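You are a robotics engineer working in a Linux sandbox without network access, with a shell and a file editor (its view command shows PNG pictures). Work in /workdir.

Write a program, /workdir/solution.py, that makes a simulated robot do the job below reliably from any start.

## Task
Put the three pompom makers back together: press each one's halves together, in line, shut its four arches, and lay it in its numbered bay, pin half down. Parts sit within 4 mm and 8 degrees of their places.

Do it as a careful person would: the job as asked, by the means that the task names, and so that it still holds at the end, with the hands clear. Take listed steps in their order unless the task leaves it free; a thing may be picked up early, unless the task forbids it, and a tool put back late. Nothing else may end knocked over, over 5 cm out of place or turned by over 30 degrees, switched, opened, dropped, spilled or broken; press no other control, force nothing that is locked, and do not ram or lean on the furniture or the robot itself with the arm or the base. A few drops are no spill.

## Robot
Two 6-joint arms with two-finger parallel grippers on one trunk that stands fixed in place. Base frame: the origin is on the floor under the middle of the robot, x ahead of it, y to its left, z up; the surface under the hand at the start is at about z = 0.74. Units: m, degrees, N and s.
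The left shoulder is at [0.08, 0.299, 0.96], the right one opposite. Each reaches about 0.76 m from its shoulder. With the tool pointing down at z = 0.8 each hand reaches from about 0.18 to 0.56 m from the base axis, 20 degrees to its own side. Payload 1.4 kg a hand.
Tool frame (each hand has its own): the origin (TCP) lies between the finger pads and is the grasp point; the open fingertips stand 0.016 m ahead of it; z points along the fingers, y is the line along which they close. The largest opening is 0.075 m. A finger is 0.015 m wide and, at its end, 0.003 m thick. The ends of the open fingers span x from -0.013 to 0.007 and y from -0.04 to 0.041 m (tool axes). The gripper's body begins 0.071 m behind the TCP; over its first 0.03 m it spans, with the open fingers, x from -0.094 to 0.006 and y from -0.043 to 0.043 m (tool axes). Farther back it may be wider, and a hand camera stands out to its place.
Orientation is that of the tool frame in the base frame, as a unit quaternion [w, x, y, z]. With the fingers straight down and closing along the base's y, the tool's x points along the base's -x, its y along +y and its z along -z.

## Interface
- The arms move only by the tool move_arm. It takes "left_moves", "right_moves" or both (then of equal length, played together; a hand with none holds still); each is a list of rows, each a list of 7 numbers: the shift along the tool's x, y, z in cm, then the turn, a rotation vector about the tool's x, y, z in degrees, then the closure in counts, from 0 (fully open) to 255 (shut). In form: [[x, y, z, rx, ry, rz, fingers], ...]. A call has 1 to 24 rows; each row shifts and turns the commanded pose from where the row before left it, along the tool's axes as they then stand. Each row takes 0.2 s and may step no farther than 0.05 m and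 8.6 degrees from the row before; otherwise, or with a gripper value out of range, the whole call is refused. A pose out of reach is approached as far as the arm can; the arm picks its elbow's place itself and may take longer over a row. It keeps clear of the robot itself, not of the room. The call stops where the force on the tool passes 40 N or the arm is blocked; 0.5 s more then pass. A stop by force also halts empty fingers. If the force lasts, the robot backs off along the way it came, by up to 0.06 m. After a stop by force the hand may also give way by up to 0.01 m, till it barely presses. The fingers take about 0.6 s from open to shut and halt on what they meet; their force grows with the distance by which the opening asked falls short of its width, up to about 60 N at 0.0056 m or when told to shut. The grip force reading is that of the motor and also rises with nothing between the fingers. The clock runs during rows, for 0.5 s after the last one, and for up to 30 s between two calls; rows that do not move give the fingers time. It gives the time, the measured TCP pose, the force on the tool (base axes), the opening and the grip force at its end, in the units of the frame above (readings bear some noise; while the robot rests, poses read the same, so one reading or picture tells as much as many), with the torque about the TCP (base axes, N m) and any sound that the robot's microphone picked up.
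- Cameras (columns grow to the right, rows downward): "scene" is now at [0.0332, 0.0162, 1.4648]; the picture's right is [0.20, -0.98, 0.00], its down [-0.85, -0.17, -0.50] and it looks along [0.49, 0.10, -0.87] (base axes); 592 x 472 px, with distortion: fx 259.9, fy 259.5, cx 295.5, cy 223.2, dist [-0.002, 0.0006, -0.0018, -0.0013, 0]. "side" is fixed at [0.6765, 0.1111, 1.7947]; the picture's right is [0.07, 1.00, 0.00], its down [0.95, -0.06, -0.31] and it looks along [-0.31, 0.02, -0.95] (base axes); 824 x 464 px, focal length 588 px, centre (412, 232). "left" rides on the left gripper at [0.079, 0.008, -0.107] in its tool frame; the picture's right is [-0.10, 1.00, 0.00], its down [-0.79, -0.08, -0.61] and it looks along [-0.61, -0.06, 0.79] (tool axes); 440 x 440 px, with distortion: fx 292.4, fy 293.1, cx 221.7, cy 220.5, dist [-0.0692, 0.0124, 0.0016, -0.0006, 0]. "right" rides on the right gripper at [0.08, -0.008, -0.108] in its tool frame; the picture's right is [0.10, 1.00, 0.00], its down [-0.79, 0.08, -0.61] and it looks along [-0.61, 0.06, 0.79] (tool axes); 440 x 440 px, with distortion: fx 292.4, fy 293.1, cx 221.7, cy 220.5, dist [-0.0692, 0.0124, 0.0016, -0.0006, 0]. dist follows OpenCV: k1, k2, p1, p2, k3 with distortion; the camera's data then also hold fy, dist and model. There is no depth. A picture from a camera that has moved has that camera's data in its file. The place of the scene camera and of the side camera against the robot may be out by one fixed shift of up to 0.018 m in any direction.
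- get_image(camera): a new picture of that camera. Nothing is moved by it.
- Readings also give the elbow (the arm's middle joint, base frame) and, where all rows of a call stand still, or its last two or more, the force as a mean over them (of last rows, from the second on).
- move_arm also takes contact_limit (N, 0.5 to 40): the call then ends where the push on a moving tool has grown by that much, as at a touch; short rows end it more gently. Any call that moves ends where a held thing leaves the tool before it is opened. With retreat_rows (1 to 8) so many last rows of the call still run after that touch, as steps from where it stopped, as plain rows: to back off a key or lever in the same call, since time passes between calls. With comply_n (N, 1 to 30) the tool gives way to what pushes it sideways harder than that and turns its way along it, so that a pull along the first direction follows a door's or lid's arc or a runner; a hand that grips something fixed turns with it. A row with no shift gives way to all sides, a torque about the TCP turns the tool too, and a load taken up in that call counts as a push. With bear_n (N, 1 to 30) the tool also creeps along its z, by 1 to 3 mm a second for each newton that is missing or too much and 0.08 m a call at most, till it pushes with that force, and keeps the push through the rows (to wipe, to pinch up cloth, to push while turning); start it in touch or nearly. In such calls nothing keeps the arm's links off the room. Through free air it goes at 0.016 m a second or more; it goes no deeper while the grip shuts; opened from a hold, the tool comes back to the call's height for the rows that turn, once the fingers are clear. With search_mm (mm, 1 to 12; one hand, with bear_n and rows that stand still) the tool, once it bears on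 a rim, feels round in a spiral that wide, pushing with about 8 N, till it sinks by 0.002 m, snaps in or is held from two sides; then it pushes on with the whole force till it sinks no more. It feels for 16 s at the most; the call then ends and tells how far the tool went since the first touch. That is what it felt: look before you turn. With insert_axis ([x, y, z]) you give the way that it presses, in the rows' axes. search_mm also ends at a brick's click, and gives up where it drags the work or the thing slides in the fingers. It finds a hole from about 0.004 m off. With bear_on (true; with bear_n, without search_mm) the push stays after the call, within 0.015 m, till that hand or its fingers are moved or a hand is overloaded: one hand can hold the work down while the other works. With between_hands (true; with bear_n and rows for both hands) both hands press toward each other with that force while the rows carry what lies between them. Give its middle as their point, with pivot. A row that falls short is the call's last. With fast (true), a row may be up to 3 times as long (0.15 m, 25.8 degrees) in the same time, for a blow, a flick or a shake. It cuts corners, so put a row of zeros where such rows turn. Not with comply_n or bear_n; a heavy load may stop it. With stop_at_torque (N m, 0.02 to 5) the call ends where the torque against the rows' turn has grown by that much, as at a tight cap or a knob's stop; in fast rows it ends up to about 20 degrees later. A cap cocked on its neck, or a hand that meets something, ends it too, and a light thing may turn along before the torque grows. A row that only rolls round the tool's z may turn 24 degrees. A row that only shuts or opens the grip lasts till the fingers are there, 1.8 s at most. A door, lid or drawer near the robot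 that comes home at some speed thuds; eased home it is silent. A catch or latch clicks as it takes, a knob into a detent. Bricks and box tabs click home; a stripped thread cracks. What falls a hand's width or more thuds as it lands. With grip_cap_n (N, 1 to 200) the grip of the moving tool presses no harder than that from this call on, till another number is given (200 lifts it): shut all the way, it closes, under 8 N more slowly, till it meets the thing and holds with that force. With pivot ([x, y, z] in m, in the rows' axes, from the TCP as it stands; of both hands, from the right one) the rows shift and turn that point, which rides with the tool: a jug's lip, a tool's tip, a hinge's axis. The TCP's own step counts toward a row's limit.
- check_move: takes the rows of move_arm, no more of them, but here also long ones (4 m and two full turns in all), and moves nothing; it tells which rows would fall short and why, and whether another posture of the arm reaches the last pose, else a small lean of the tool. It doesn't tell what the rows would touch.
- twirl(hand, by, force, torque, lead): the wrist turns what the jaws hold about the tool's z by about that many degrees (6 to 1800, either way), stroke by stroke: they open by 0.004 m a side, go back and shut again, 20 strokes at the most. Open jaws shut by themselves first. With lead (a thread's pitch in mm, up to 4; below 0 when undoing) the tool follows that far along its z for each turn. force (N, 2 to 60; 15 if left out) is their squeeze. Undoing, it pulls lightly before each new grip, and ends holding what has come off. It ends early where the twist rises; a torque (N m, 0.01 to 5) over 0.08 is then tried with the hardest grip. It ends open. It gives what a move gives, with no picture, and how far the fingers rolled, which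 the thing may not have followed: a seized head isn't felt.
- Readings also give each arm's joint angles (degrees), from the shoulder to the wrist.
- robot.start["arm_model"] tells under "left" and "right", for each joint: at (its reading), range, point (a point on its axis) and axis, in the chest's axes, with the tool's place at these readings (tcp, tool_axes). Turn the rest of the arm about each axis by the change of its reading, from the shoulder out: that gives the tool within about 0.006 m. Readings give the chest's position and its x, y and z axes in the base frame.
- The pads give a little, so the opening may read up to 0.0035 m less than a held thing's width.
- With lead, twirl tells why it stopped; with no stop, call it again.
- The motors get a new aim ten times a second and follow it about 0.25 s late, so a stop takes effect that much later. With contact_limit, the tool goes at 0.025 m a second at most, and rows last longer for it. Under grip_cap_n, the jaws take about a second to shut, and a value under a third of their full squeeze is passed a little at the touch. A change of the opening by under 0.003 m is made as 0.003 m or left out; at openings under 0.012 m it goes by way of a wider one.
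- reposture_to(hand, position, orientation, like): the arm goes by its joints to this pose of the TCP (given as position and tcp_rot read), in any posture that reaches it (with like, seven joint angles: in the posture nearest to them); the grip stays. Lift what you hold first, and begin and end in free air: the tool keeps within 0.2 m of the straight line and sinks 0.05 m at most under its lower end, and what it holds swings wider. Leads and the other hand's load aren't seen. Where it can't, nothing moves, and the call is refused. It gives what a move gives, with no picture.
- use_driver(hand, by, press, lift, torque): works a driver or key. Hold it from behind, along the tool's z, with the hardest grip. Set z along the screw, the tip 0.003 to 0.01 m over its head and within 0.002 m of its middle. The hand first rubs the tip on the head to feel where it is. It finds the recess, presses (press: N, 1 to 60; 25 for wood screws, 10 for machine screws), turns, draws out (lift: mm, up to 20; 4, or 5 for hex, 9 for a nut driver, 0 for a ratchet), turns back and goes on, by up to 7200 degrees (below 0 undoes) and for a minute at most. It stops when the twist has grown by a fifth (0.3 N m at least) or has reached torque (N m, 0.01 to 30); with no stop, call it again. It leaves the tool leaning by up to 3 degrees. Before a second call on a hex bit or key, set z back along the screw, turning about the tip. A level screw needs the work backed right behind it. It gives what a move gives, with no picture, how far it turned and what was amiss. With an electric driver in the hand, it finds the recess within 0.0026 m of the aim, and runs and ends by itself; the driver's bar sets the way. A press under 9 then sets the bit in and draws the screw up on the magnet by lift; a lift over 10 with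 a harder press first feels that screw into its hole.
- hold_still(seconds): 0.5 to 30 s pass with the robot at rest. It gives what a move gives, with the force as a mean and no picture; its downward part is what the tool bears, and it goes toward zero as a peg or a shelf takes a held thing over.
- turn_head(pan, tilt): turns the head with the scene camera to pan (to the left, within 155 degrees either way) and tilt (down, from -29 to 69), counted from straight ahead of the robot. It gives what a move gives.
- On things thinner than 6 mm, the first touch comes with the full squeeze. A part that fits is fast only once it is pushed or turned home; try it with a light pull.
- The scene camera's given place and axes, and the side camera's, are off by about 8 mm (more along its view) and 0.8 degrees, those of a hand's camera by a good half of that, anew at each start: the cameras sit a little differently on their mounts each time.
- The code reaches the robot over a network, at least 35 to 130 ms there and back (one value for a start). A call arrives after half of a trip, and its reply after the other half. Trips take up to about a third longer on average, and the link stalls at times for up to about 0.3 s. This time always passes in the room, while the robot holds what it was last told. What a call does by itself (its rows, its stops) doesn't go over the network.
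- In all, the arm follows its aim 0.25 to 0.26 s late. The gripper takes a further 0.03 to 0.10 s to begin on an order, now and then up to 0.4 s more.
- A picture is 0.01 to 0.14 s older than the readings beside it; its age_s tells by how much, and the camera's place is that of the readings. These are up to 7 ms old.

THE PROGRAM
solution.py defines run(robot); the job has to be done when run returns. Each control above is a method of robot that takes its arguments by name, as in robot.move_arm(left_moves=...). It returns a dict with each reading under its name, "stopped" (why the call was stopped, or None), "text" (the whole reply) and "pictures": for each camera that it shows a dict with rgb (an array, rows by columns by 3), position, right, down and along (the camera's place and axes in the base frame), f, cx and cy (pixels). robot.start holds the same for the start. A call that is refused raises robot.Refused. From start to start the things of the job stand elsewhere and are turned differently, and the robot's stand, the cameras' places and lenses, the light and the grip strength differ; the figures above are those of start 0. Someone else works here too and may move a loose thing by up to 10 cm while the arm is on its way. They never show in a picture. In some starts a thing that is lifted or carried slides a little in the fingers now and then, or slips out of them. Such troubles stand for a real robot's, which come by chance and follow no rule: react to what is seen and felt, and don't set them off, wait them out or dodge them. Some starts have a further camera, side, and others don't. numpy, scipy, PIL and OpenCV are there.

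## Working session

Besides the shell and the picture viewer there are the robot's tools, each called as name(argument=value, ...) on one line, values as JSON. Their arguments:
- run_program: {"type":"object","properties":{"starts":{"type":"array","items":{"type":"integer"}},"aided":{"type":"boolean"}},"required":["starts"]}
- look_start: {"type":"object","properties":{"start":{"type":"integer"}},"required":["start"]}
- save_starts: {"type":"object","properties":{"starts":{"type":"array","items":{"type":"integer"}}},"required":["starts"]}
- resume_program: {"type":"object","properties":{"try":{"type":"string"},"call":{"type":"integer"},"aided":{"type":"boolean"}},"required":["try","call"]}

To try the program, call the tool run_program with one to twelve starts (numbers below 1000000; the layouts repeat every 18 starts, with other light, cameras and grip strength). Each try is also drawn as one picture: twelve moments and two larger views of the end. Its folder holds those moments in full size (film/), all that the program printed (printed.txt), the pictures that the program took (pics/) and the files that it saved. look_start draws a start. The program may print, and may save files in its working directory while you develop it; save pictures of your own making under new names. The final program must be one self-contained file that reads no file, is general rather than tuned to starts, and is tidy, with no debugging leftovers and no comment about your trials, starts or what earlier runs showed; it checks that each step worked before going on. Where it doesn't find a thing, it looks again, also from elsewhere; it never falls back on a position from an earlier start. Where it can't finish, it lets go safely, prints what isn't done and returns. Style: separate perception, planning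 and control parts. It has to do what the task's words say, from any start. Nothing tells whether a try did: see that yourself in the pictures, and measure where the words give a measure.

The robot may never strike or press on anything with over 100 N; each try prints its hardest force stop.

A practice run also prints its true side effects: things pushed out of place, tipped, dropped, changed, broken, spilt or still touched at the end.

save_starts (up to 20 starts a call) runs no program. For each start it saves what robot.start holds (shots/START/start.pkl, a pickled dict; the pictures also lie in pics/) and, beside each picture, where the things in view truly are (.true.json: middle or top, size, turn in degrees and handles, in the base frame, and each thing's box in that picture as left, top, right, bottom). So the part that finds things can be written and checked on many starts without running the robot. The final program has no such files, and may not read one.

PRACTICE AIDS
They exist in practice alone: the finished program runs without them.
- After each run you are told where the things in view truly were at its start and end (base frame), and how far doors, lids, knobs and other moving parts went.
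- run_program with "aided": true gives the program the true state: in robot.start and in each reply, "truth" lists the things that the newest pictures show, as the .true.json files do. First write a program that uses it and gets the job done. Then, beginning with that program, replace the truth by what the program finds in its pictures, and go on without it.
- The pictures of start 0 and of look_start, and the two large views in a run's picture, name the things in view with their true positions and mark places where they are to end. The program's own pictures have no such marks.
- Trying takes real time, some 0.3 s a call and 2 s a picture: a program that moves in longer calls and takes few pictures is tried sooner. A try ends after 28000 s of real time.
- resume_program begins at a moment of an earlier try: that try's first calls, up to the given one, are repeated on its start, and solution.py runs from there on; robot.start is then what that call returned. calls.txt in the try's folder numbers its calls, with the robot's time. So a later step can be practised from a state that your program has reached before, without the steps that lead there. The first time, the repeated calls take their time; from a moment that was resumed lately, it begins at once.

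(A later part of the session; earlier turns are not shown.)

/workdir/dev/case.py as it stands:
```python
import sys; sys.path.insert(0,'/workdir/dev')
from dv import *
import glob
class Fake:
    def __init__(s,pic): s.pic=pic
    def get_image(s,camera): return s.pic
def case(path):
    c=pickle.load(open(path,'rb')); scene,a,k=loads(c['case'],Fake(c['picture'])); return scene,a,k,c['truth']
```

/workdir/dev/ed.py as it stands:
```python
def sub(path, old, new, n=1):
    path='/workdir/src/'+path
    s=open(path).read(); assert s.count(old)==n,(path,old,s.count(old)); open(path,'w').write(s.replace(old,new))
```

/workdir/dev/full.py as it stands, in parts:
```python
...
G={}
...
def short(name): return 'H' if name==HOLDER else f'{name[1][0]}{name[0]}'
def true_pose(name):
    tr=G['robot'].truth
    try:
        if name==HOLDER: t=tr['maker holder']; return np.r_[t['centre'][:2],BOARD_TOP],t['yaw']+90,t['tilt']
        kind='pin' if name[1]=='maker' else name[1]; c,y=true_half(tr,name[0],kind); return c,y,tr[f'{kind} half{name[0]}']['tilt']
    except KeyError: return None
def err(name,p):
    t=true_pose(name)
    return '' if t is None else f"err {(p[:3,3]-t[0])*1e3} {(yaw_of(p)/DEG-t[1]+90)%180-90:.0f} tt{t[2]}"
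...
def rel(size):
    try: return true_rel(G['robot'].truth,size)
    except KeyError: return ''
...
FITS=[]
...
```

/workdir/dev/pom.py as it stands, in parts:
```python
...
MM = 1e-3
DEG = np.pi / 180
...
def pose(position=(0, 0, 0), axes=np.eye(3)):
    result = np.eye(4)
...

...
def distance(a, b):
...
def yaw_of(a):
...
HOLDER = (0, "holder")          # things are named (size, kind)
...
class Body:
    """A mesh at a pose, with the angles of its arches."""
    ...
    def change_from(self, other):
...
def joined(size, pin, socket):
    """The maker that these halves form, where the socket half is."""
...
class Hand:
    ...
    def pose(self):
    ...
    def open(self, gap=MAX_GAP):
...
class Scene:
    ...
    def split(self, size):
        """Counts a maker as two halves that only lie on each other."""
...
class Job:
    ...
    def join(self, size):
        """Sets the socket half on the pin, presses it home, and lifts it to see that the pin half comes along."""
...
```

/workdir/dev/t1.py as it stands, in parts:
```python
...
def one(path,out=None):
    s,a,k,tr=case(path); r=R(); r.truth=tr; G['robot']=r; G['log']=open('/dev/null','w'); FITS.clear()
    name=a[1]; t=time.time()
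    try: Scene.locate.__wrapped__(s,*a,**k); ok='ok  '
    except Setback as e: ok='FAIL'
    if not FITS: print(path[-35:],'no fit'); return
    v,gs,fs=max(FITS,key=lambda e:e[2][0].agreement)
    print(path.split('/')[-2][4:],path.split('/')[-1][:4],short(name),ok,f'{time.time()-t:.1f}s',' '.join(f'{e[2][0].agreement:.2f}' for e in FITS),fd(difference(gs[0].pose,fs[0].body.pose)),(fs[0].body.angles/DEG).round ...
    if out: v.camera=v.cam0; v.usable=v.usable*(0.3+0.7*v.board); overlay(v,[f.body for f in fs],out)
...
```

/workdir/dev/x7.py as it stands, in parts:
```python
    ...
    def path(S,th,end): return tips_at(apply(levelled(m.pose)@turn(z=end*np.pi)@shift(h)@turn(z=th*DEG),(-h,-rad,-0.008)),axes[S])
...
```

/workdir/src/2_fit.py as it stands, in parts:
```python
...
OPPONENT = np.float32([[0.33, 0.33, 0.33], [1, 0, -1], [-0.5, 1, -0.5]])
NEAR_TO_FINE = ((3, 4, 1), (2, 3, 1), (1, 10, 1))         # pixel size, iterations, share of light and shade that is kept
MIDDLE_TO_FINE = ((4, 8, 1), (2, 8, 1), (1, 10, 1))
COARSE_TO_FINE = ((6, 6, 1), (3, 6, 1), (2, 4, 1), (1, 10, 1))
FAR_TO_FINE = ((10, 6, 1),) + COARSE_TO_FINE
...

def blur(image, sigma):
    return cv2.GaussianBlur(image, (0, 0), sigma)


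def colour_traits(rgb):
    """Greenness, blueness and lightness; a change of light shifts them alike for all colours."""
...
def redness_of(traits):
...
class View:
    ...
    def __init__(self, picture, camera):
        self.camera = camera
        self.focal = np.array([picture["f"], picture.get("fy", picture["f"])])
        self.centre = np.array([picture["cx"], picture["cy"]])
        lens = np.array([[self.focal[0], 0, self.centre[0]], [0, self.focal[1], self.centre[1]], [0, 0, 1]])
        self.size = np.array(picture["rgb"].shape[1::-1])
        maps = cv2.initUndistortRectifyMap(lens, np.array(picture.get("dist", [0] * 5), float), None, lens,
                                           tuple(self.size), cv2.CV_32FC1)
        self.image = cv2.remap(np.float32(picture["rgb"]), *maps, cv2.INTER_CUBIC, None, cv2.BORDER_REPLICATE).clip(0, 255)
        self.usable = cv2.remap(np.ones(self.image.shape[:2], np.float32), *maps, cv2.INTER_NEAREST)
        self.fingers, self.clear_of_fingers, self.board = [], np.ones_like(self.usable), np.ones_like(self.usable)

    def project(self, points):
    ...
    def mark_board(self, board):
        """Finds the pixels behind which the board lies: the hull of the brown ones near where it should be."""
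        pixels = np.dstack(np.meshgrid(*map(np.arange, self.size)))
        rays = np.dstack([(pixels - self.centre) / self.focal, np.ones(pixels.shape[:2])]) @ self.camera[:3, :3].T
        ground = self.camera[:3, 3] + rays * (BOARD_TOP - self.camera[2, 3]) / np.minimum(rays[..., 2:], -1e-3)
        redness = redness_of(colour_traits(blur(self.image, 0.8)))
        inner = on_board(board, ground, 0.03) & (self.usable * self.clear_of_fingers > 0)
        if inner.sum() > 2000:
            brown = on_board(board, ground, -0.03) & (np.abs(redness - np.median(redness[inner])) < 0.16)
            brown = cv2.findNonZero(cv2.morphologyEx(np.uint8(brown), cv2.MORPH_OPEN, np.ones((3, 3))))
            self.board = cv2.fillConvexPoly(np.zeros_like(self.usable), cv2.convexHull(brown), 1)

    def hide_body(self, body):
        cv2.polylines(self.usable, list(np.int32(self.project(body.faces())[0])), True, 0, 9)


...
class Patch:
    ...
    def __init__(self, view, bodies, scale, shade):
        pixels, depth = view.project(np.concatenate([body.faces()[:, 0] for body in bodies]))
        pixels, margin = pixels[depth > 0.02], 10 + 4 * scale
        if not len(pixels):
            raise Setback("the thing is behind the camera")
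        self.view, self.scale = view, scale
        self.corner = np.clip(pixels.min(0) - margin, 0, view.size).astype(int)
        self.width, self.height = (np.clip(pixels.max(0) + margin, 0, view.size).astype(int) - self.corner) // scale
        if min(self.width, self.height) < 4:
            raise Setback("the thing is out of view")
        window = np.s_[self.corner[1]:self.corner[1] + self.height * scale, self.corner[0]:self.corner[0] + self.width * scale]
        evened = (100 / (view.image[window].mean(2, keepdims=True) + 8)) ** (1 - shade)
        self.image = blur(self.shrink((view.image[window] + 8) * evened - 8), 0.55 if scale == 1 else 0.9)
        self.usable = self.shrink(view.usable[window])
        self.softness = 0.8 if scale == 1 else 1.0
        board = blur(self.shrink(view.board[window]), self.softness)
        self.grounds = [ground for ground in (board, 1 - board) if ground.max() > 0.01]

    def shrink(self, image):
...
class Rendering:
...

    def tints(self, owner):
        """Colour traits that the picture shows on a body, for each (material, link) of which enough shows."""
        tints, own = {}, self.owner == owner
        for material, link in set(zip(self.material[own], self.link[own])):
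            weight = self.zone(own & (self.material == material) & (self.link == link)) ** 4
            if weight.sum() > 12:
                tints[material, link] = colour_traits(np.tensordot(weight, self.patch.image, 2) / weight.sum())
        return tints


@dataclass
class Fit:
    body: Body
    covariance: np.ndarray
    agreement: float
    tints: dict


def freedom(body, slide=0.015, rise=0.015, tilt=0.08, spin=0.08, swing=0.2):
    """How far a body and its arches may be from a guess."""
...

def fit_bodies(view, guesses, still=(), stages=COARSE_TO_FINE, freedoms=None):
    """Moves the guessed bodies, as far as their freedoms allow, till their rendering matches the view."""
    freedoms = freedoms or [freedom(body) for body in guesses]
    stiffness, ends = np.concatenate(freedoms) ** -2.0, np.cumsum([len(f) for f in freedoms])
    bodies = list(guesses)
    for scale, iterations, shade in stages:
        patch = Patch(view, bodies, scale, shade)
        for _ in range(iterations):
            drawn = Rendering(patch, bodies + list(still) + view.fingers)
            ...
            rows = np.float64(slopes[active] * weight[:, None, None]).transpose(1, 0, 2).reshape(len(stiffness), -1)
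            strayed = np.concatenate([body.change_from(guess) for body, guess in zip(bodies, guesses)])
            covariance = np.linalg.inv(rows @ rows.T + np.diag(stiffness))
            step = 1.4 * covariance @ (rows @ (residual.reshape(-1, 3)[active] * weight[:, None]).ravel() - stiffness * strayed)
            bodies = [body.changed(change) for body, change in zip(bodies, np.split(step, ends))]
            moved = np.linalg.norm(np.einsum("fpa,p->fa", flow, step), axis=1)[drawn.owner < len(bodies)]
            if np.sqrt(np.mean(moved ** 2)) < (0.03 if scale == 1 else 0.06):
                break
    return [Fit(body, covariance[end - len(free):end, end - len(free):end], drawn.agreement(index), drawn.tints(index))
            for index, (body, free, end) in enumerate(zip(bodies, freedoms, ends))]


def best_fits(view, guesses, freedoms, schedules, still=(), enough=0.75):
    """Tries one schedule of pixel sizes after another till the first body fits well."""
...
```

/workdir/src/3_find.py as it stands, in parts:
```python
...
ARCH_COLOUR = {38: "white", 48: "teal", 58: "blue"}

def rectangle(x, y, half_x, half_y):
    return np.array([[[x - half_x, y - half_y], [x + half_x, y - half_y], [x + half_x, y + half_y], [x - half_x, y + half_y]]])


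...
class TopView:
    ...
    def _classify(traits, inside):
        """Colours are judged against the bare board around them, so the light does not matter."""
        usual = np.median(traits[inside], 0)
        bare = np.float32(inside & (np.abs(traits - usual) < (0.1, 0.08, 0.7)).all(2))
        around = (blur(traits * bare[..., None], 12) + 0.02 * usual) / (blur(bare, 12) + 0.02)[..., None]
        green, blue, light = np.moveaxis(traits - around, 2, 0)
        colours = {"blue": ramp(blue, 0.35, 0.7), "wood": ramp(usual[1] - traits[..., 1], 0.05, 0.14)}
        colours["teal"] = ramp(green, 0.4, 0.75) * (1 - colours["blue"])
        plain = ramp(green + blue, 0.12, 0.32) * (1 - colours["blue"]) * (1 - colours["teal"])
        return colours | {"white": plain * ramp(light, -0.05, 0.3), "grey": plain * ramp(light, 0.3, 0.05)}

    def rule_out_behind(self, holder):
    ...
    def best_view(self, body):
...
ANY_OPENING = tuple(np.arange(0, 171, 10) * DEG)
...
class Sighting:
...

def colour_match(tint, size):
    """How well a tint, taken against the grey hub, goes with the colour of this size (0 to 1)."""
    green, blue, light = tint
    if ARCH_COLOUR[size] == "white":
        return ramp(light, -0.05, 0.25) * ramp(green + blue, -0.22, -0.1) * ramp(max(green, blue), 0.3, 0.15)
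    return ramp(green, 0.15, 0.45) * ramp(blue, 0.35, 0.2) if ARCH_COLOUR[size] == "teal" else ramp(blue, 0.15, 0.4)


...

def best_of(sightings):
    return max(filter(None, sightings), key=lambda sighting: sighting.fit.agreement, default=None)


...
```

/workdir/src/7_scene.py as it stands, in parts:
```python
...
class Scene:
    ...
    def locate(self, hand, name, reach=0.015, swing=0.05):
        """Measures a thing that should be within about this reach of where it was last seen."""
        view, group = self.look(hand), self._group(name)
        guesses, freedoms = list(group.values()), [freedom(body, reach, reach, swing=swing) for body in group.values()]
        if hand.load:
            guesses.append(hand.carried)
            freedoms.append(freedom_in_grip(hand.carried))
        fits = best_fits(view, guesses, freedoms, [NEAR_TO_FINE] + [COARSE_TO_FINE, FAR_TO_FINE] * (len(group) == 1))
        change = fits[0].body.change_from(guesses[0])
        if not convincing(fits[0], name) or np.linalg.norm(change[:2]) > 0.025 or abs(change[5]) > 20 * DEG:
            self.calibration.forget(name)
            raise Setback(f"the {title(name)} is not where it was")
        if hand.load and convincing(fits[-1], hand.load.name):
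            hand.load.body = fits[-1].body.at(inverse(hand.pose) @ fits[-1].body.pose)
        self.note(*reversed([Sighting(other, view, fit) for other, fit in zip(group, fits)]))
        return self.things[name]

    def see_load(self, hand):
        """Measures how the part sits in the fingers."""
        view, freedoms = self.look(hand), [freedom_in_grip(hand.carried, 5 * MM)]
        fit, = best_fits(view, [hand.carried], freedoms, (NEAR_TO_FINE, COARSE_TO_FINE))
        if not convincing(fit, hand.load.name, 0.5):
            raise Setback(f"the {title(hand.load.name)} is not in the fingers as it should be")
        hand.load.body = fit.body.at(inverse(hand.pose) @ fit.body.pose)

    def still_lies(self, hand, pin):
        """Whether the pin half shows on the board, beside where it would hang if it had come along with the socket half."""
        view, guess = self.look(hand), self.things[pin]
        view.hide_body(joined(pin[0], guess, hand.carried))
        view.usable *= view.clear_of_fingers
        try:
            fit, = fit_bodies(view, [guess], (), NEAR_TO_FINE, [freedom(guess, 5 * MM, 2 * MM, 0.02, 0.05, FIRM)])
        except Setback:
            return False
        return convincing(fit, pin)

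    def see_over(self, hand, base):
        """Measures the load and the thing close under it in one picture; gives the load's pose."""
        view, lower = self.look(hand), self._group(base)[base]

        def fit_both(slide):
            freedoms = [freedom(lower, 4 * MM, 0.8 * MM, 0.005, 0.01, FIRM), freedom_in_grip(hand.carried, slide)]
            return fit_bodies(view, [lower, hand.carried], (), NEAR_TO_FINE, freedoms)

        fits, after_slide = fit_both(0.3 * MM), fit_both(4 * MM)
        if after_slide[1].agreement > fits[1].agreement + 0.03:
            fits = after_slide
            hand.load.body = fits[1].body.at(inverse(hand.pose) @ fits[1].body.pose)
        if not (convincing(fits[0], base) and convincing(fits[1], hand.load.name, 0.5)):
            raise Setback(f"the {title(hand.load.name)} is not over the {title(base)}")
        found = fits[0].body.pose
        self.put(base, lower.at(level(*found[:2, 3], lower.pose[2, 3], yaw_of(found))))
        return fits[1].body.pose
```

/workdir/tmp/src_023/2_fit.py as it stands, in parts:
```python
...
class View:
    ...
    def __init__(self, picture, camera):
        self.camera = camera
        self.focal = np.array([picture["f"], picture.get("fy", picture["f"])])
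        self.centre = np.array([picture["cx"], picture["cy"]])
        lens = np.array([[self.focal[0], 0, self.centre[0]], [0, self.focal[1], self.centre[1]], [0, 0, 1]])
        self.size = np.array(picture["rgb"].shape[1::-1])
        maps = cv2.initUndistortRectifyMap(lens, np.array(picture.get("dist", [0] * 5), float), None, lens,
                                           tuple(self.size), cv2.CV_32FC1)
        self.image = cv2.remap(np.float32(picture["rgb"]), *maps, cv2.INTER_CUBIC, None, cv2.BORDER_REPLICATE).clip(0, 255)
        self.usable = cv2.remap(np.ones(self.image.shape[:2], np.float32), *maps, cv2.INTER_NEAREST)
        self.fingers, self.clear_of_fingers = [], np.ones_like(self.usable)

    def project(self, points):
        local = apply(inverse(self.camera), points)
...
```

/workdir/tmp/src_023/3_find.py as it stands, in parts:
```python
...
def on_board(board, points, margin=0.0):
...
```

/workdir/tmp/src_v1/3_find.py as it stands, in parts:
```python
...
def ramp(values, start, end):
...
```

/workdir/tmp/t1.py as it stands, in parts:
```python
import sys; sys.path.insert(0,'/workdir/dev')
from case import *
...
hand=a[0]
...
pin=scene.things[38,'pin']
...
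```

```bash
cd /workdir/dev; export OMP_NUM_THREADS=1; cat > /tmp/p.py <<'EOF'
import sys; sys.path.insert(0,'/workdir/dev')
from ed import sub
import re
s=open('/workdir/src/2_fit.py').read()
a=s.index('NEAR_TO_FINE = '); b=s.index('\n\ndef blur')
s=s[:a]+'''
# Schedules of a fit, stage by stage: pixel size, iterations, and whether light and shade count beside colour.
NEAR_BY_COLOUR = ((3, 6, False), (2, 4, False), (1, 10, True))
WIDE_BY_COLOUR = ((6, 6, False),) + NEAR_BY_COLOUR
FAR_BY_COLOUR = ((10, 6, False),) + WIDE_BY_COLOUR
NEAR_BY_SHADE = ((3, 4, True), (2, 3, True), (1, 10, True))
WIDE_BY_SHADE = ((6, 6, True), (3, 6, True), (2, 4, True), (1, 10, True))
'''+s[b:]
a=s.index('    def tints(self'); b=s.index('\n@dataclass\nclass Fit')
s=s[:a]+s[b:]
open('/workdir/src/2_fit.py','w').write(s)
sub('2_fit.py','    tints: dict\n','')
sub('2_fit.py',', drawn.tints(index))',')')
sub('2_fit.py','''        evened = (100 / (view.image[window].mean(2, keepdims=True) + 8)) ** (1 - shade)
        self.image = blur(self.shrink((view.image[window] + 8) * evened - 8), 0.55 if scale == 1 else 0.9)
''','''        image = view.image[window]
        self.image = blur(self.shrink(image if shade else 100 * (image + 8) / (image + 8).mean(2, keepdims=True)), 0.55 if scale == 1 else 0.9)
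''')
sub('2_fit.py','stages=COARSE_TO_FINE','stages=WIDE_BY_SHADE')
sub('2_fit.py','''        self.fingers, self.clear_of_fingers, self.board = [], np.ones_like(self.usable), np.ones_like(self.usable)
''','''        self.fingers, self.clear_of_fingers = [], np.ones_like(self.usable)
        self.board, self.board_traits = np.ones_like(self.usable), np.zeros(3)
''')
sub('2_fit.py','''        redness = redness_of(colour_traits(blur(self.image, 0.8)))
        inner = on_board(board, ground, 0.03) & (self.usable * self.clear_of_fingers > 0)
        if inner.sum() > 2000:
            brown = on_board(board, ground, -0.03) & (np.abs(redness - np.median(redness[inner])) < 0.16)
            brown = cv2.findNonZero(cv2.morphologyEx(np.uint8(brown), cv2.MORPH_OPEN, np.ones((3, 3))))
            self.board = cv2.fillConvexPoly(np.zeros_like(self.usable), cv2.convexHull(brown), 1)

    def hide_body(self, body):
        cv2.polylines(self.usable, list(np.int32(self.project(body.faces())[0])), True, 0, 9)
''','''        traits = colour_traits(blur(self.image, 0.8))
        inner = on_board(board, ground, 0.03) & (self.usable * self.clear_of_fingers > 0)
        if inner.sum() > 2000:
            self.board_traits = np.median(traits[inner], 0)
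            brown = on_board(board, ground, -0.03) & (np.abs(redness_of(traits - self.board_traits)) < 0.16)
            brown = cv2.findNonZero(cv2.morphologyEx(np.uint8(brown), cv2.MORPH_OPEN, np.ones((3, 3))))
            if brown is not None:
                self.board = cv2.fillConvexPoly(np.zeros_like(self.usable), cv2.convexHull(brown), 1)

    def silhouette(self, faces, thickness=1):
        pixels, depth = self.project(faces)
        corners = np.int32(pixels[depth.min(1) > 0.02] * 8)
        return cv2.polylines(np.zeros_like(self.usable), list(corners), True, 1, thickness, shift=3)
''')
sub('7_scene.py','''        view.hide_body(joined(pin[0], guess, hand.carried))
        view.usable *= view.clear_of_fingers
''','''        view.usable *= view.clear_of_fingers * (1 - view.silhouette(joined(pin[0], guess, hand.carried).faces(), 9))
''')
s=open('/workdir/src/3_find.py').read()
a=s.index('def colour_match'); b=s.index('def best_of')
s=s[:a]+'''def arch_evidence(view, size):
    """How much each pixel looks like an arch of this size, and how much like what the arches lie on."""
    traits = colour_traits(blur(view.image, 0.6)) - view.board_traits
    colours = hues(traits)
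    ground = view.board * colours["brown"] + (1 - view.board) * colours["plain"]
    colours["white"] = colours["plain"] * ramp(traits[..., 2], -0.8, -0.4)
    return [(evidence * view.usable * view.clear_of_fingers).ravel() for evidence in (colours[ARCH_COLOUR[size]], ground)]


def arch_colour_match(view, body, size):
    """The share of the arches' area that has their colour."""
    faces, arches = body.faces(), body.mesh.link > 0
    area = (view.silhouette(faces[arches]) * (1 - view.silhouette(faces[~arches])) * view.usable * view.clear_of_fingers).ravel()
    return area @ arch_evidence(view, size)[0] / (area.sum() + 1)


def likeliest_arches(view, body, size):
    """The angles at which the arches best cover the pixels of their colour, found one end after the other."""
    evidence, angles = np.subtract(*arch_evidence(view, size)), body.angles.copy()
    swung = [Body(body.mesh, body.pose, 0 * angles + angle).faces() for angle in ANY_OPENING]
    for end in (0, 1):
        faces, links = Body(body.mesh, body.pose, angles).faces(), np.arange(end, len(angles), 2) + 1
        areas = np.array([[view.silhouette(option[body.mesh.link == link]).ravel() > 0 for option in (faces, *swung)] for link in links])
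        shown = np.flatnonzero(areas.any((0, 1)) & (view.silhouette(faces[~np.isin(body.mesh.link, links)]).ravel() == 0))
        lower, upper = np.float32(areas[..., shown])[[0, -1]]
        score = ((lower @ evidence[shown])[:, None] + upper @ evidence[shown] - (lower * evidence[shown]) @ upper.T) / (lower.sum(1).max() + 1)
        liking = np.r_[0.15, 0.03, np.zeros(len(swung) - 2), 0.04]
        score += liking[:, None] + liking + np.eye(len(liking)) * (9 if len(links) == 1 else 0.03)
        for link, choice in zip(links, np.unravel_index(np.argmax(score), score.shape)):
            angles[link - 1] = (body.angles[link - 1], *ANY_OPENING)[choice]
    return angles


def with_arches_checked(view, fit, size):
    """The fit, made anew if an arch stands quite elsewhere."""
    angles = likeliest_arches(view, fit.body, size) if fit.agreement > 0.5 else fit.body.angles
    if np.abs(angles - fit.body.angles).max() < 12 * DEG:
        return fit
    guess = Body(fit.body.mesh, fit.body.pose, angles)
    return best_fits(view, [guess], [freedom(guess, 6 * MM, 6 * MM, 0.04, swing=0.1)], (NEAR_BY_COLOUR, NEAR_BY_SHADE))[0]


def convincing(fit, name):
    return fit.agreement > (0.4 if name == HOLDER else 0.62)


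def sight(top, name, guess, still=(), **limits):
    """A sighting of the named thing close to a guess, or None."""
    view = top.best_view(guess)
    schedules = (NEAR_BY_COLOUR, NEAR_BY_SHADE, WIDE_BY_COLOUR)[:3 if name == HOLDER else 1 + (distance(view.camera, guess.pose) < 0.3)]
    try:
        fit, = best_fits(view, [guess], [freedom(guess, **limits)], schedules, still, 0.86)
        if name != HOLDER and not still:
            fit = with_arches_checked(view, fit, name[0])
    except Setback:
        return None
    sunk = abs(fit.body.change_from(guess)[2]) > 1.2 * limits["rise"] + 2 * MM
    if convincing(fit, name) and not sunk and (name == HOLDER or arch_colour_match(view, fit.body, name[0]) > 0.3):
        return Sighting(name, view, fit)
    return None


'''+s[b:]
open('/workdir/src/3_find.py','w').write(s)
sub('3_find.py','''        green, blue, light = np.moveaxis(traits - around, 2, 0)
        colours = {"blue": ramp(blue, 0.35, 0.7), "wood": ramp(usual[1] - traits[..., 1], 0.05, 0.14)}
        colours["teal"] = ramp(green, 0.4, 0.75) * (1 - colours["blue"])
        plain = ramp(green + blue, 0.12, 0.32) * (1 - colours["blue"]) * (1 - colours["teal"])
        return colours | {"white": plain * ramp(light, -0.05, 0.3), "grey": plain * ramp(light, 0.3, 0.05)}
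''','''        colours, light = hues(traits - around), (traits - around)[..., 2]
        return {"white": colours["plain"] * ramp(light, -0.05, 0.3), "grey": colours["plain"] * ramp(light, 0.3, 0.05),
                "teal": colours["teal"], "blue": colours["blue"], "wood": ramp(usual[1] - traits[..., 1], 0.05, 0.14)}
''')
sub('3_find.py','''def rectangle(x, y''','''def hues(traits):
    """How far colour traits, taken against the board's, are blue, teal, plain (white or grey) and brown."""
    blue = ramp(traits[..., 1], 0.35, 0.7)
    teal = ramp(traits[..., 0], 0.4, 0.75) * (1 - blue)
    plain = ramp(redness_of(traits), -0.12, -0.32) * (1 - blue - teal)
    return {"blue": blue, "teal": teal, "plain": plain, "brown": 1 - blue - teal - plain}


def rectangle(x, y''')
sub('7_scene.py','''        guesses, freedoms = list(group.values()), [freedom(body, reach, reach, swing=swing) for body in group.values()]
''','''        guesses, freedoms = list(group.values()), [freedom(body, reach, reach / 3, 0.04, swing=swing) for body in group.values()]
''')
sub('7_scene.py','''[NEAR_TO_FINE] + [COARSE_TO_FINE, FAR_TO_FINE] * (len(group) == 1))
''','''[WIDE_BY_COLOUR, NEAR_BY_SHADE] + [FAR_BY_COLOUR] * (len(group) == 1))
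        if len(fits) == 1 and name != HOLDER:
            fits = [with_arches_checked(view, fits[0], name[0])]
''')
sub('7_scene.py','''(NEAR_TO_FINE, COARSE_TO_FINE))
        if not convincing(fit, hand.load.name, 0.5):''','''(NEAR_BY_SHADE, NEAR_BY_COLOUR, WIDE_BY_COLOUR))
        if not convincing(fit, hand.load.name):''')
sub('7_scene.py','(), NEAR_TO_FINE,','(), NEAR_BY_SHADE,',2)
sub('7_scene.py','convincing(fits[1], hand.load.name, 0.5)','convincing(fits[1], hand.load.name)')
EOF
python /tmp/p.py; python build.py; python - <<'EOF'
import re
s=open('/workdir/dev/t1.py').read()
s=s.replace("key=lambda e:e[2][0].agreement)","key=lambda e:e[2][0].agreement) if ok=='FAIL' else min(FITS,key=lambda e:np.abs(np.sort(e[2][0].body.angles)-np.sort(s.things[name].angles)).sum()-1e-4*e[2][0].agreement)")
s=s.replace("err(name,fs[0].body.pose),","err(name,fs[0].body.pose),name!=HOLDER and full.angles(name[0]),")
open('/workdir/dev/t1.py','w').write(s)
EOF
python t1.py 3:46 3:66 3:573 3:846 0:294 0:140 0:736 104:115 101:81; cd ..;  python dev/mont.py -o tmp/m.jpg -c 3 -s 0.55 tmp/t[0-8].jpg
```

```text
start3 c046 s38 ok   0.5s 0.82 [0.3 4.7 1.2 | 0.5 -1.0 4.3] [172. 166.] err [-0.19  3.32  2.72] -1 tt0 [172.0, 168.0, 166.0, 171.0]
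start3 c066 s38 ok   0.5s 0.84 [6.1 6.2 4.6 | 0.8 0.1 -0.2] [171. 166.] err [-1.16  1.    2.8 ] -1 tt0 [172.0, 168.0, 166.0, 171.0]
start3 c573 s38 ok   2.3s 0.67 0.49 0.73 0.81 [1.5 -0.1 -2.0 | -1.9 -0.7 0.1] [171. 166.] err [ 0.59 -2.17 -0.71] 0 tt0 [172.0, 168.0, 166.0, 171.0]
start3 c846 s38 ok   1.0s 0.78 0.81 [0.0 0.4 0.3 | 1.4 -0.3 0.5] [171. 166.] err [2.26 0.84 1.52] 1 tt0 [172.0, 168.0, 166.0, 171.0]
start0 c294 m48 ok   2.7s 0.57 0.53 0.57 0.89 [-12.3 9.0 15.4 | 2.6 3.8 9.1] [169.  -1. 168.  -0.] err [ 0.73 -2.61 -0.05] -0 tt0 [0.0, 169.0, 168.1, 0.0]
start0 c140 m38 ok   0.5s 0.83 [1.1 2.0 -0.5 | -0.0 -0.6 4.1] [ 3. -1. 12.  3.] err [ 2.54 -2.38  0.73] -0 tt0 [11.2, 0.0, 3.5, 12.9]
start0 c736 m48 ok   1.0s 0.76 0.83 [0.5 0.7 0.5 | 0.9 -0.8 -0.4] [-1. -0. -1. 59.] err [-1.43 -1.86  0.11] -0 tt0 [0.0, 0.0, 0.0, 58.9]
start104 c115 m38 ok   0.7s 0.78 [-0.6 2.0 0.1 | -0.4 -0.6 -0.1] [-1. -0. -0. -0.] err [-7.55  1.3   1.3 ] 2 tt0 [0.0, 0.0, 0.0, 0.0]
start101 c081 p38 FAIL 3.5s 0.56 0.56 0.56 [0.7 1.4 0.0 | 0.9 -0.5 0.7] [166. 173.] err [ 4.16 -2.24 -0.2 ] -1 tt0 [172.0, 168.0, 166.0, 171.9]
```

View /workdir/tmp/m.jpg

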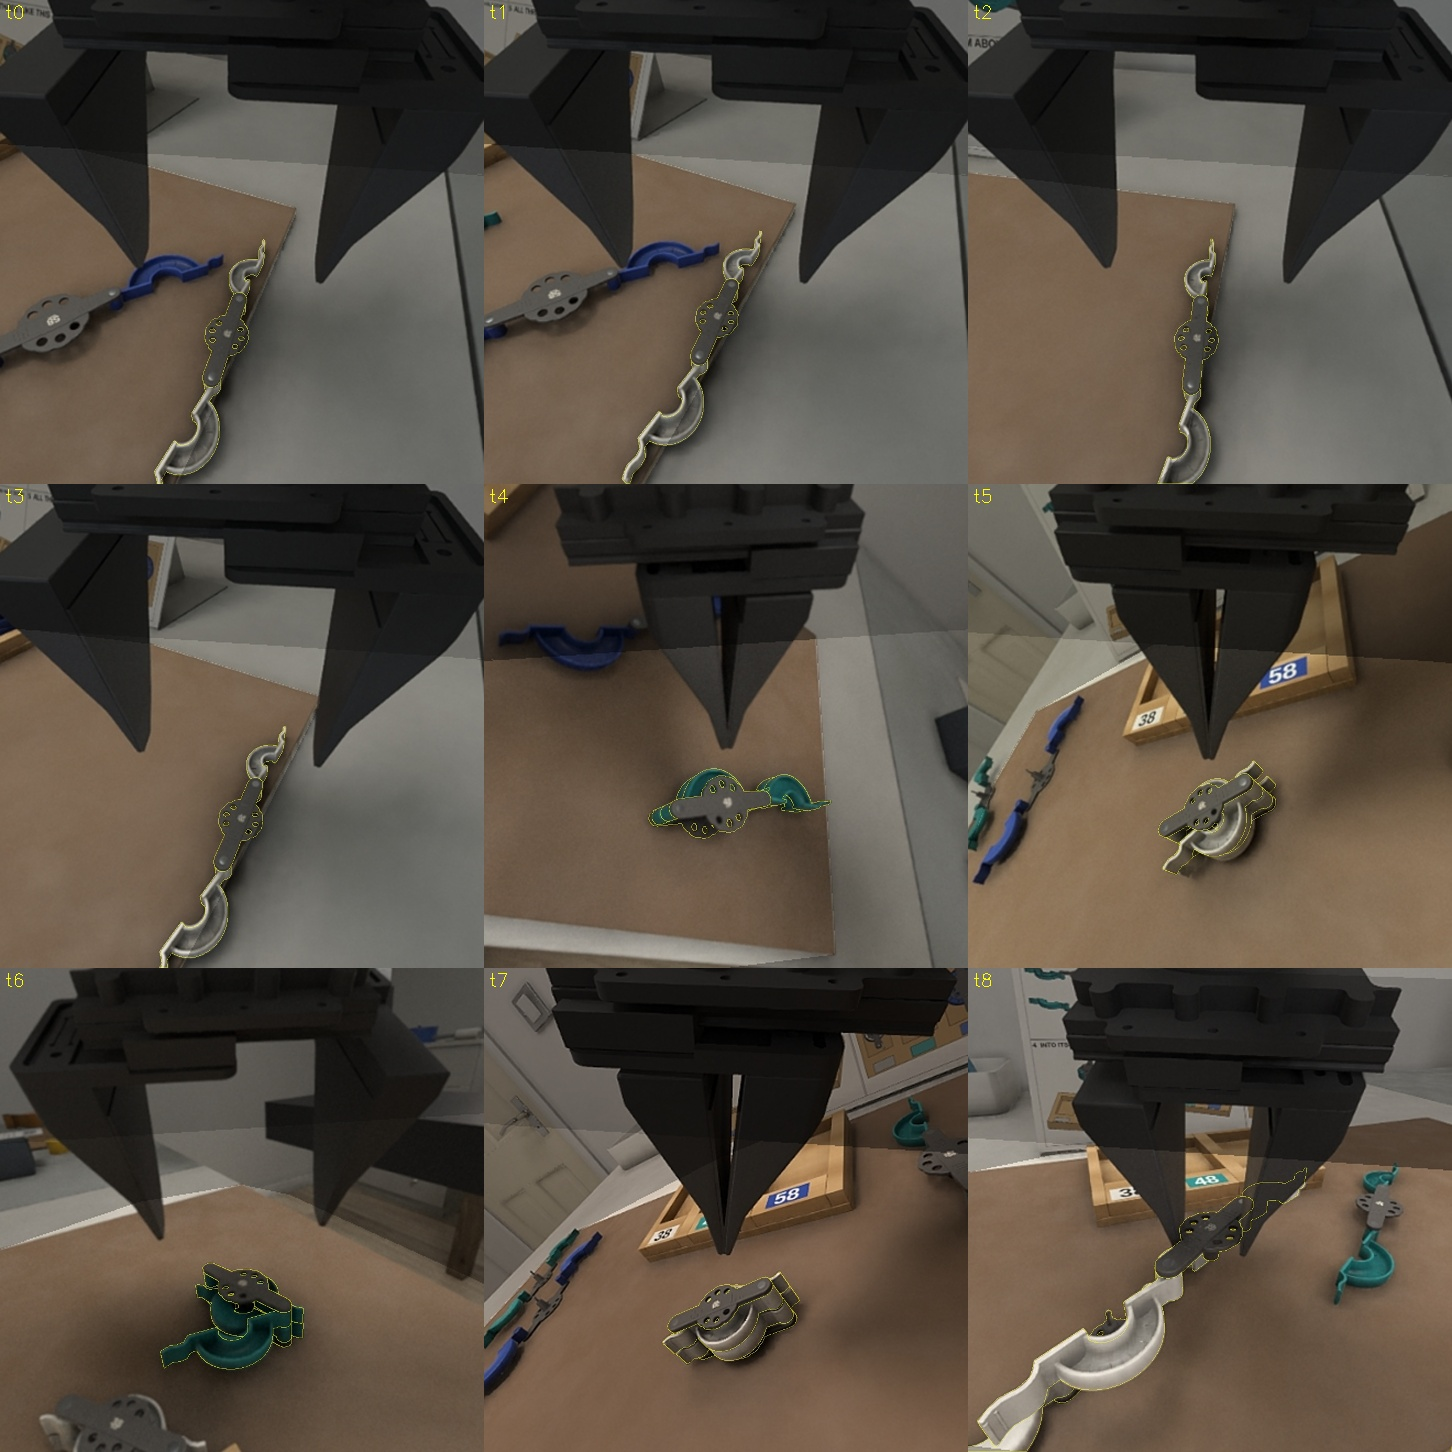

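```bash
cd /workdir/dev; export OMP_NUM_THREADS=1; cat > t2.py <<'EOF'
"""Re-runs saved cases of all kinds; prints what is off."""
from case import *
import full, pom
from full import FITS, err, short, G, true_pose
class R: n=0; last={}
def angerr(name,body):
    a=full.angles(name[0])
    if a=='': return 0
    a=np.array(a); a=a[:2] if name[1]=='pin' else a[2:] if name[1]=='socket' else a
    b=body.angles/DEG; return min(np.abs(a-b).max(),np.abs(a-b.reshape(-1,2)[:,::-1].ravel()).max(),*( [np.abs(np.sort(a)-np.sort(b)).max()] ))
def off(name,b):
    t=true_pose(name)
    if t is None: return ''
    e=np.linalg.norm(t[0]-b.pose[:3,3])>0.012 or abs((yaw_of(b.pose)/DEG-t[1]+90)%180-90)>4 or (name!=HOLDER and angerr(name,b)>13)
    return f'{short(name)} {err(name,b.pose)} {(b.angles/DEG).round()} {name!=HOLDER and full.angles(name[0])}; ' if e else ''
def one(path):
    s,a,k,tr=case(path); r=R(); r.truth=tr; G['robot']=r; G['log']=open('/dev/null','w'); FITS.clear()
    kind=path.split('/')[-1][5:-4]; t=time.time(); tag=path.split('/')[-2][4:]+' '+path.split('/')[-1][:-4]
    for v in a[0] if kind=='search_parts' else a[:1] if kind=='search_holder' else ():
        if not hasattr(v,'board'): v.board,v.board_traits=np.ones_like(v.usable),np.zeros(3); v.mark_board(s.board)
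    try: out=getattr(Scene,kind).__wrapped__(s,*a,**k); msg=''
    except Setback as e: msg=f'FAIL {e} '
    ag=' '.join('/'.join(f'{f.agreement:.2f}' for f in e[2]) for e in FITS)
    if kind=='search_parts': msg+=''.join(off(n,b) for n,b in s.things.items())+'|'+' '.join(map(short,s.things))+f'| {len(FITS)} fits'; ag=''
    if kind=='locate' and not msg: msg=off(a[1],s.things[a[1]])
    if kind=='search_holder': msg=off(HOLDER,s.things[HOLDER]) if out else 'not found'
    if kind=='see_load' and not msg: msg=off(a[0].load.name,a[0].carried)
    if kind=='still_lies': msg=f'{out} {full.rel(a[1][0])}'
    if msg or time.time()-t>4: print(tag,f'{time.time()-t:.1f}s',msg,ag,flush=True)
if __name__=='__main__':
    files=sorted(f for pat in sys.argv[2:] for f in glob.glob('/workdir/runs/'+pat)); part=sys.argv[1]
    for f in files if part=='-' else files[int(part)::2]: one(f)
EOF
cat > t2.sh <<'EOF'
#!/bin/bash
cd /workdir/dev; export OMP_NUM_THREADS=1
python t2.py 0 "$@" > ../tmp/t2_0.txt 2>&1 & python t2.py 1 "$@" > ../tmp/t2_1.txt 2>&1; wait; sort ../tmp/t2_[01].txt | cut -c1-260
EOF
chmod +x t2.sh; time ./t2.sh '023_*/c*_locate.pkl' '023_*/c*_see_load.pkl' '023_*/c*_still_lies.pkl'
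```

```text
start0 c096_still_lies 0.4s False [-0.33 -0.    1.    0.  ] 0.16
start0 c109_locate 0.9s m38 err [ 3.21 -2.73  1.94] -0 tt0 [-10. 165.  -3. 166.] [172.0, 168.0, 166.0, 171.0];  0.80 0.80
start0 c246_still_lies 0.5s False [ 0. -0.  1.  0.] 0.11
start0 c350_see_load 2.8s m48 err [ 4.28  1.3  -0.3 ] -0 tt0 [167. 170. 166. 169.] [-0.0, 169.0, 168.1, -0.0];  0.62 0.59 0.59
start0 c352_see_load 0.5s m48 err [ 0.18 -0.4  -0.13] 1 tt7 [167. 170. 166. 169.] [0.0, 169.0, 168.1, 0.0];  0.80
start0 c419_still_lies 0.6s False [0. 0. 1. 0.] 0.18
start0 c584_see_load 1.5s FAIL the 38 mm maker is not in the fingers as it should be  0.52 0.47 0.33
start0 c586_see_load 1.5s FAIL the 38 mm maker is not in the fingers as it should be  0.56 0.54 0.40
start0 c653_see_load 0.9s m48 err [ 1.76 -1.46  0.7 ] 1 tt3 [169. 157. 168. 162.] [0.0, 169.0, 168.1, 0.0];  0.75
start0 c655_see_load 1.7s m48 err [ 0.36 -0.53 -0.39] 1 tt1 [169. 157. 168. 162.] [-0.0, 169.0, 168.1, -0.0];  0.74 0.74
start0 c754_see_load 1.2s m48 err [ 2.07 -1.35 -0.43] 0 tt1 [-1.  0. -0. -7.] [-0.0, -0.0, -0.0, 58.9];  0.75 0.77
start0 c756_locate 5.3s  0.53/0.29 0.56/0.72 0.53/0.28
start101 c046_locate 2.9s FAIL the 38 mm socket half is not where it was  0.42 0.50 0.43 0.47 0.60
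start101 c081_locate 2.9s FAIL the 38 mm pin half is not where it was  0.56/0.79 0.56/0.79 0.56/0.79
start101 c180_still_lies 0.5s False [0. 0. 1. 0.] 0.19
start101 c314_still_lies 0.5s False [-0.33 -0.33  1.    0.  ] 0.15
start101 c460_still_lies 0.5s False [ 0.33  0.67  1.   -3.  ] 0.31
start104 c022_locate 0.5s p38 err [-13.79   1.89  -0.41] 2 tt0 [167. 172.] [172.0, 168.0, 166.0, 171.0];  0.97
start104 c024_locate 0.5s p38 err [-13.78   2.42   0.34] 2 tt0 [168. 172.] [172.0, 168.0, 166.0, 171.0];  0.95
start104 c033_see_load 0.9s p38 err [-14.59   4.57   0.62] 2 tt1 [168. 172.] [172.0, 168.0, 166.0, 171.0];  0.90
start104 c035_see_load 0.6s p38 err [-12.05   0.51  -1.43] 3 tt1 [168. 171.] [172.0, 168.0, 166.0, 171.0];  0.91
start104 c042_locate 0.5s p38 err [-12.25   1.74  -0.13] 2 tt0 [168. 172.] [172.0, 168.0, 166.0, 171.0];  0.95
start104 c072_still_lies 0.4s False [-0.33 -0.33  1.    1.  ] 0.18
start104 c275_locate 0.8s p58 err [-13.06   5.49  -0.5 ] 1 tt0 [168. 170.] [168.0, 170.0, 170.0, 169.0];  0.93
start104 c277_locate 0.9s p58 err [-12.93   8.26  -1.01] 1 tt0 [168. 170.] [168.0, 170.0, 170.0, 169.0];  0.90
start104 c283_see_load 1.0s p58 err [-13.08   8.2    1.76] 1 tt1 [168. 170.] [168.0, 170.0, 170.0, 169.0];  0.87
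start104 c285_see_load 0.9s p58 err [-12.09   6.73  -0.2 ] 1 tt1 [167. 170.] [168.0, 170.0, 170.0, 169.0];  0.88
start104 c292_locate 0.9s p58 err [-11.75   6.66   0.04] 1 tt0 [168. 170.] [168.0, 170.0, 170.0, 169.0];  0.91
start104 c335_locate 0.7s p58 err [-12.47   5.67  -1.06] 1 tt0 [170. 168.] [168.0, 170.0, 169.9, 169.1];  0.92
start104 c337_locate 0.8s p58 err [-12.37   5.71  -0.56] 1 tt0 [170. 168.] [168.0, 170.0, 169.9, 169.1];  0.90
start104 c346_see_load 0.9s p58 err [-12.18   6.05   0.53] 1 tt0 [170. 168.] [168.0, 170.0, 169.9, 169.1];  0.89
start104 c404_locate 0.6s p48 err [-13.99   8.8   -2.35] 1 tt0 [170. 169.] [170.0, 169.0, 168.0, 170.0];  0.85
start104 c406_locate 0.8s p48 err [-14.66  10.84  -1.46] 1 tt0 [170. 169.] [170.0, 169.0, 168.0, 170.0];  0.79
start104 c419_see_load 0.7s p48 err [-13.71   9.89   0.15] 0 tt1 [170. 169.] [170.0, 169.0, 168.0, 170.0];  0.79
start104 c459_still_lies 0.5s False [0.   0.33 1.   0.  ] 0.09
start104 c527_locate 2.5s H err [-8.87 10.42  1.07] 1 tt0 [] False;  0.68/0.85 0.68/0.85
start104 c617_locate 0.8s p58 err [-14.41   4.8   -0.52] 0 tt0 [170. 169.] [169.5, 169.8, 173.4, 168.5];  0.88/0.87
start104 c619_locate 1.0s p58 err [-12.85   4.29  -0.79] 1 tt0 [169. 169.] [169.5, 169.8, 173.4, 168.5];  0.82/0.84
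start104 c653_locate 0.7s p58 err [-12.57   4.77  -1.88] 1 tt0 [170. 171.] [169.8, 169.8, 173.4, 168.5];  0.85/0.88
start104 c655_locate 1.0s p58 err [-12.97   4.57  -1.12] 1 tt0 [169. 169.] [169.8, 169.8, 173.4, 168.5];  0.79/0.86
start104 c689_locate 0.8s p58 err [-12.65   5.58  -1.34] 1 tt0 [170. 170.] [169.8, 169.8, 173.4, 168.5];  0.87/0.88
start3 c167_still_lies 0.4s False [0. 0. 1. 0.] 0.16
start3 c297_still_lies 0.7s False [-0.33  0.33  1.    0.  ] 0.21
start3 c444_locate 6.1s  0.51/0.86 0.44/0.86 0.51/0.86
start3 c706_locate 4.8s FAIL the holder is not where it was  0.38/0.80 0.30/0.80 0.34/0.81
start3 c755_locate 5.2s  0.49/0.79 0.61/0.80 0.49/0.79
real	2m25.380s
user	4m34.214s
sys	0m4.068s
```

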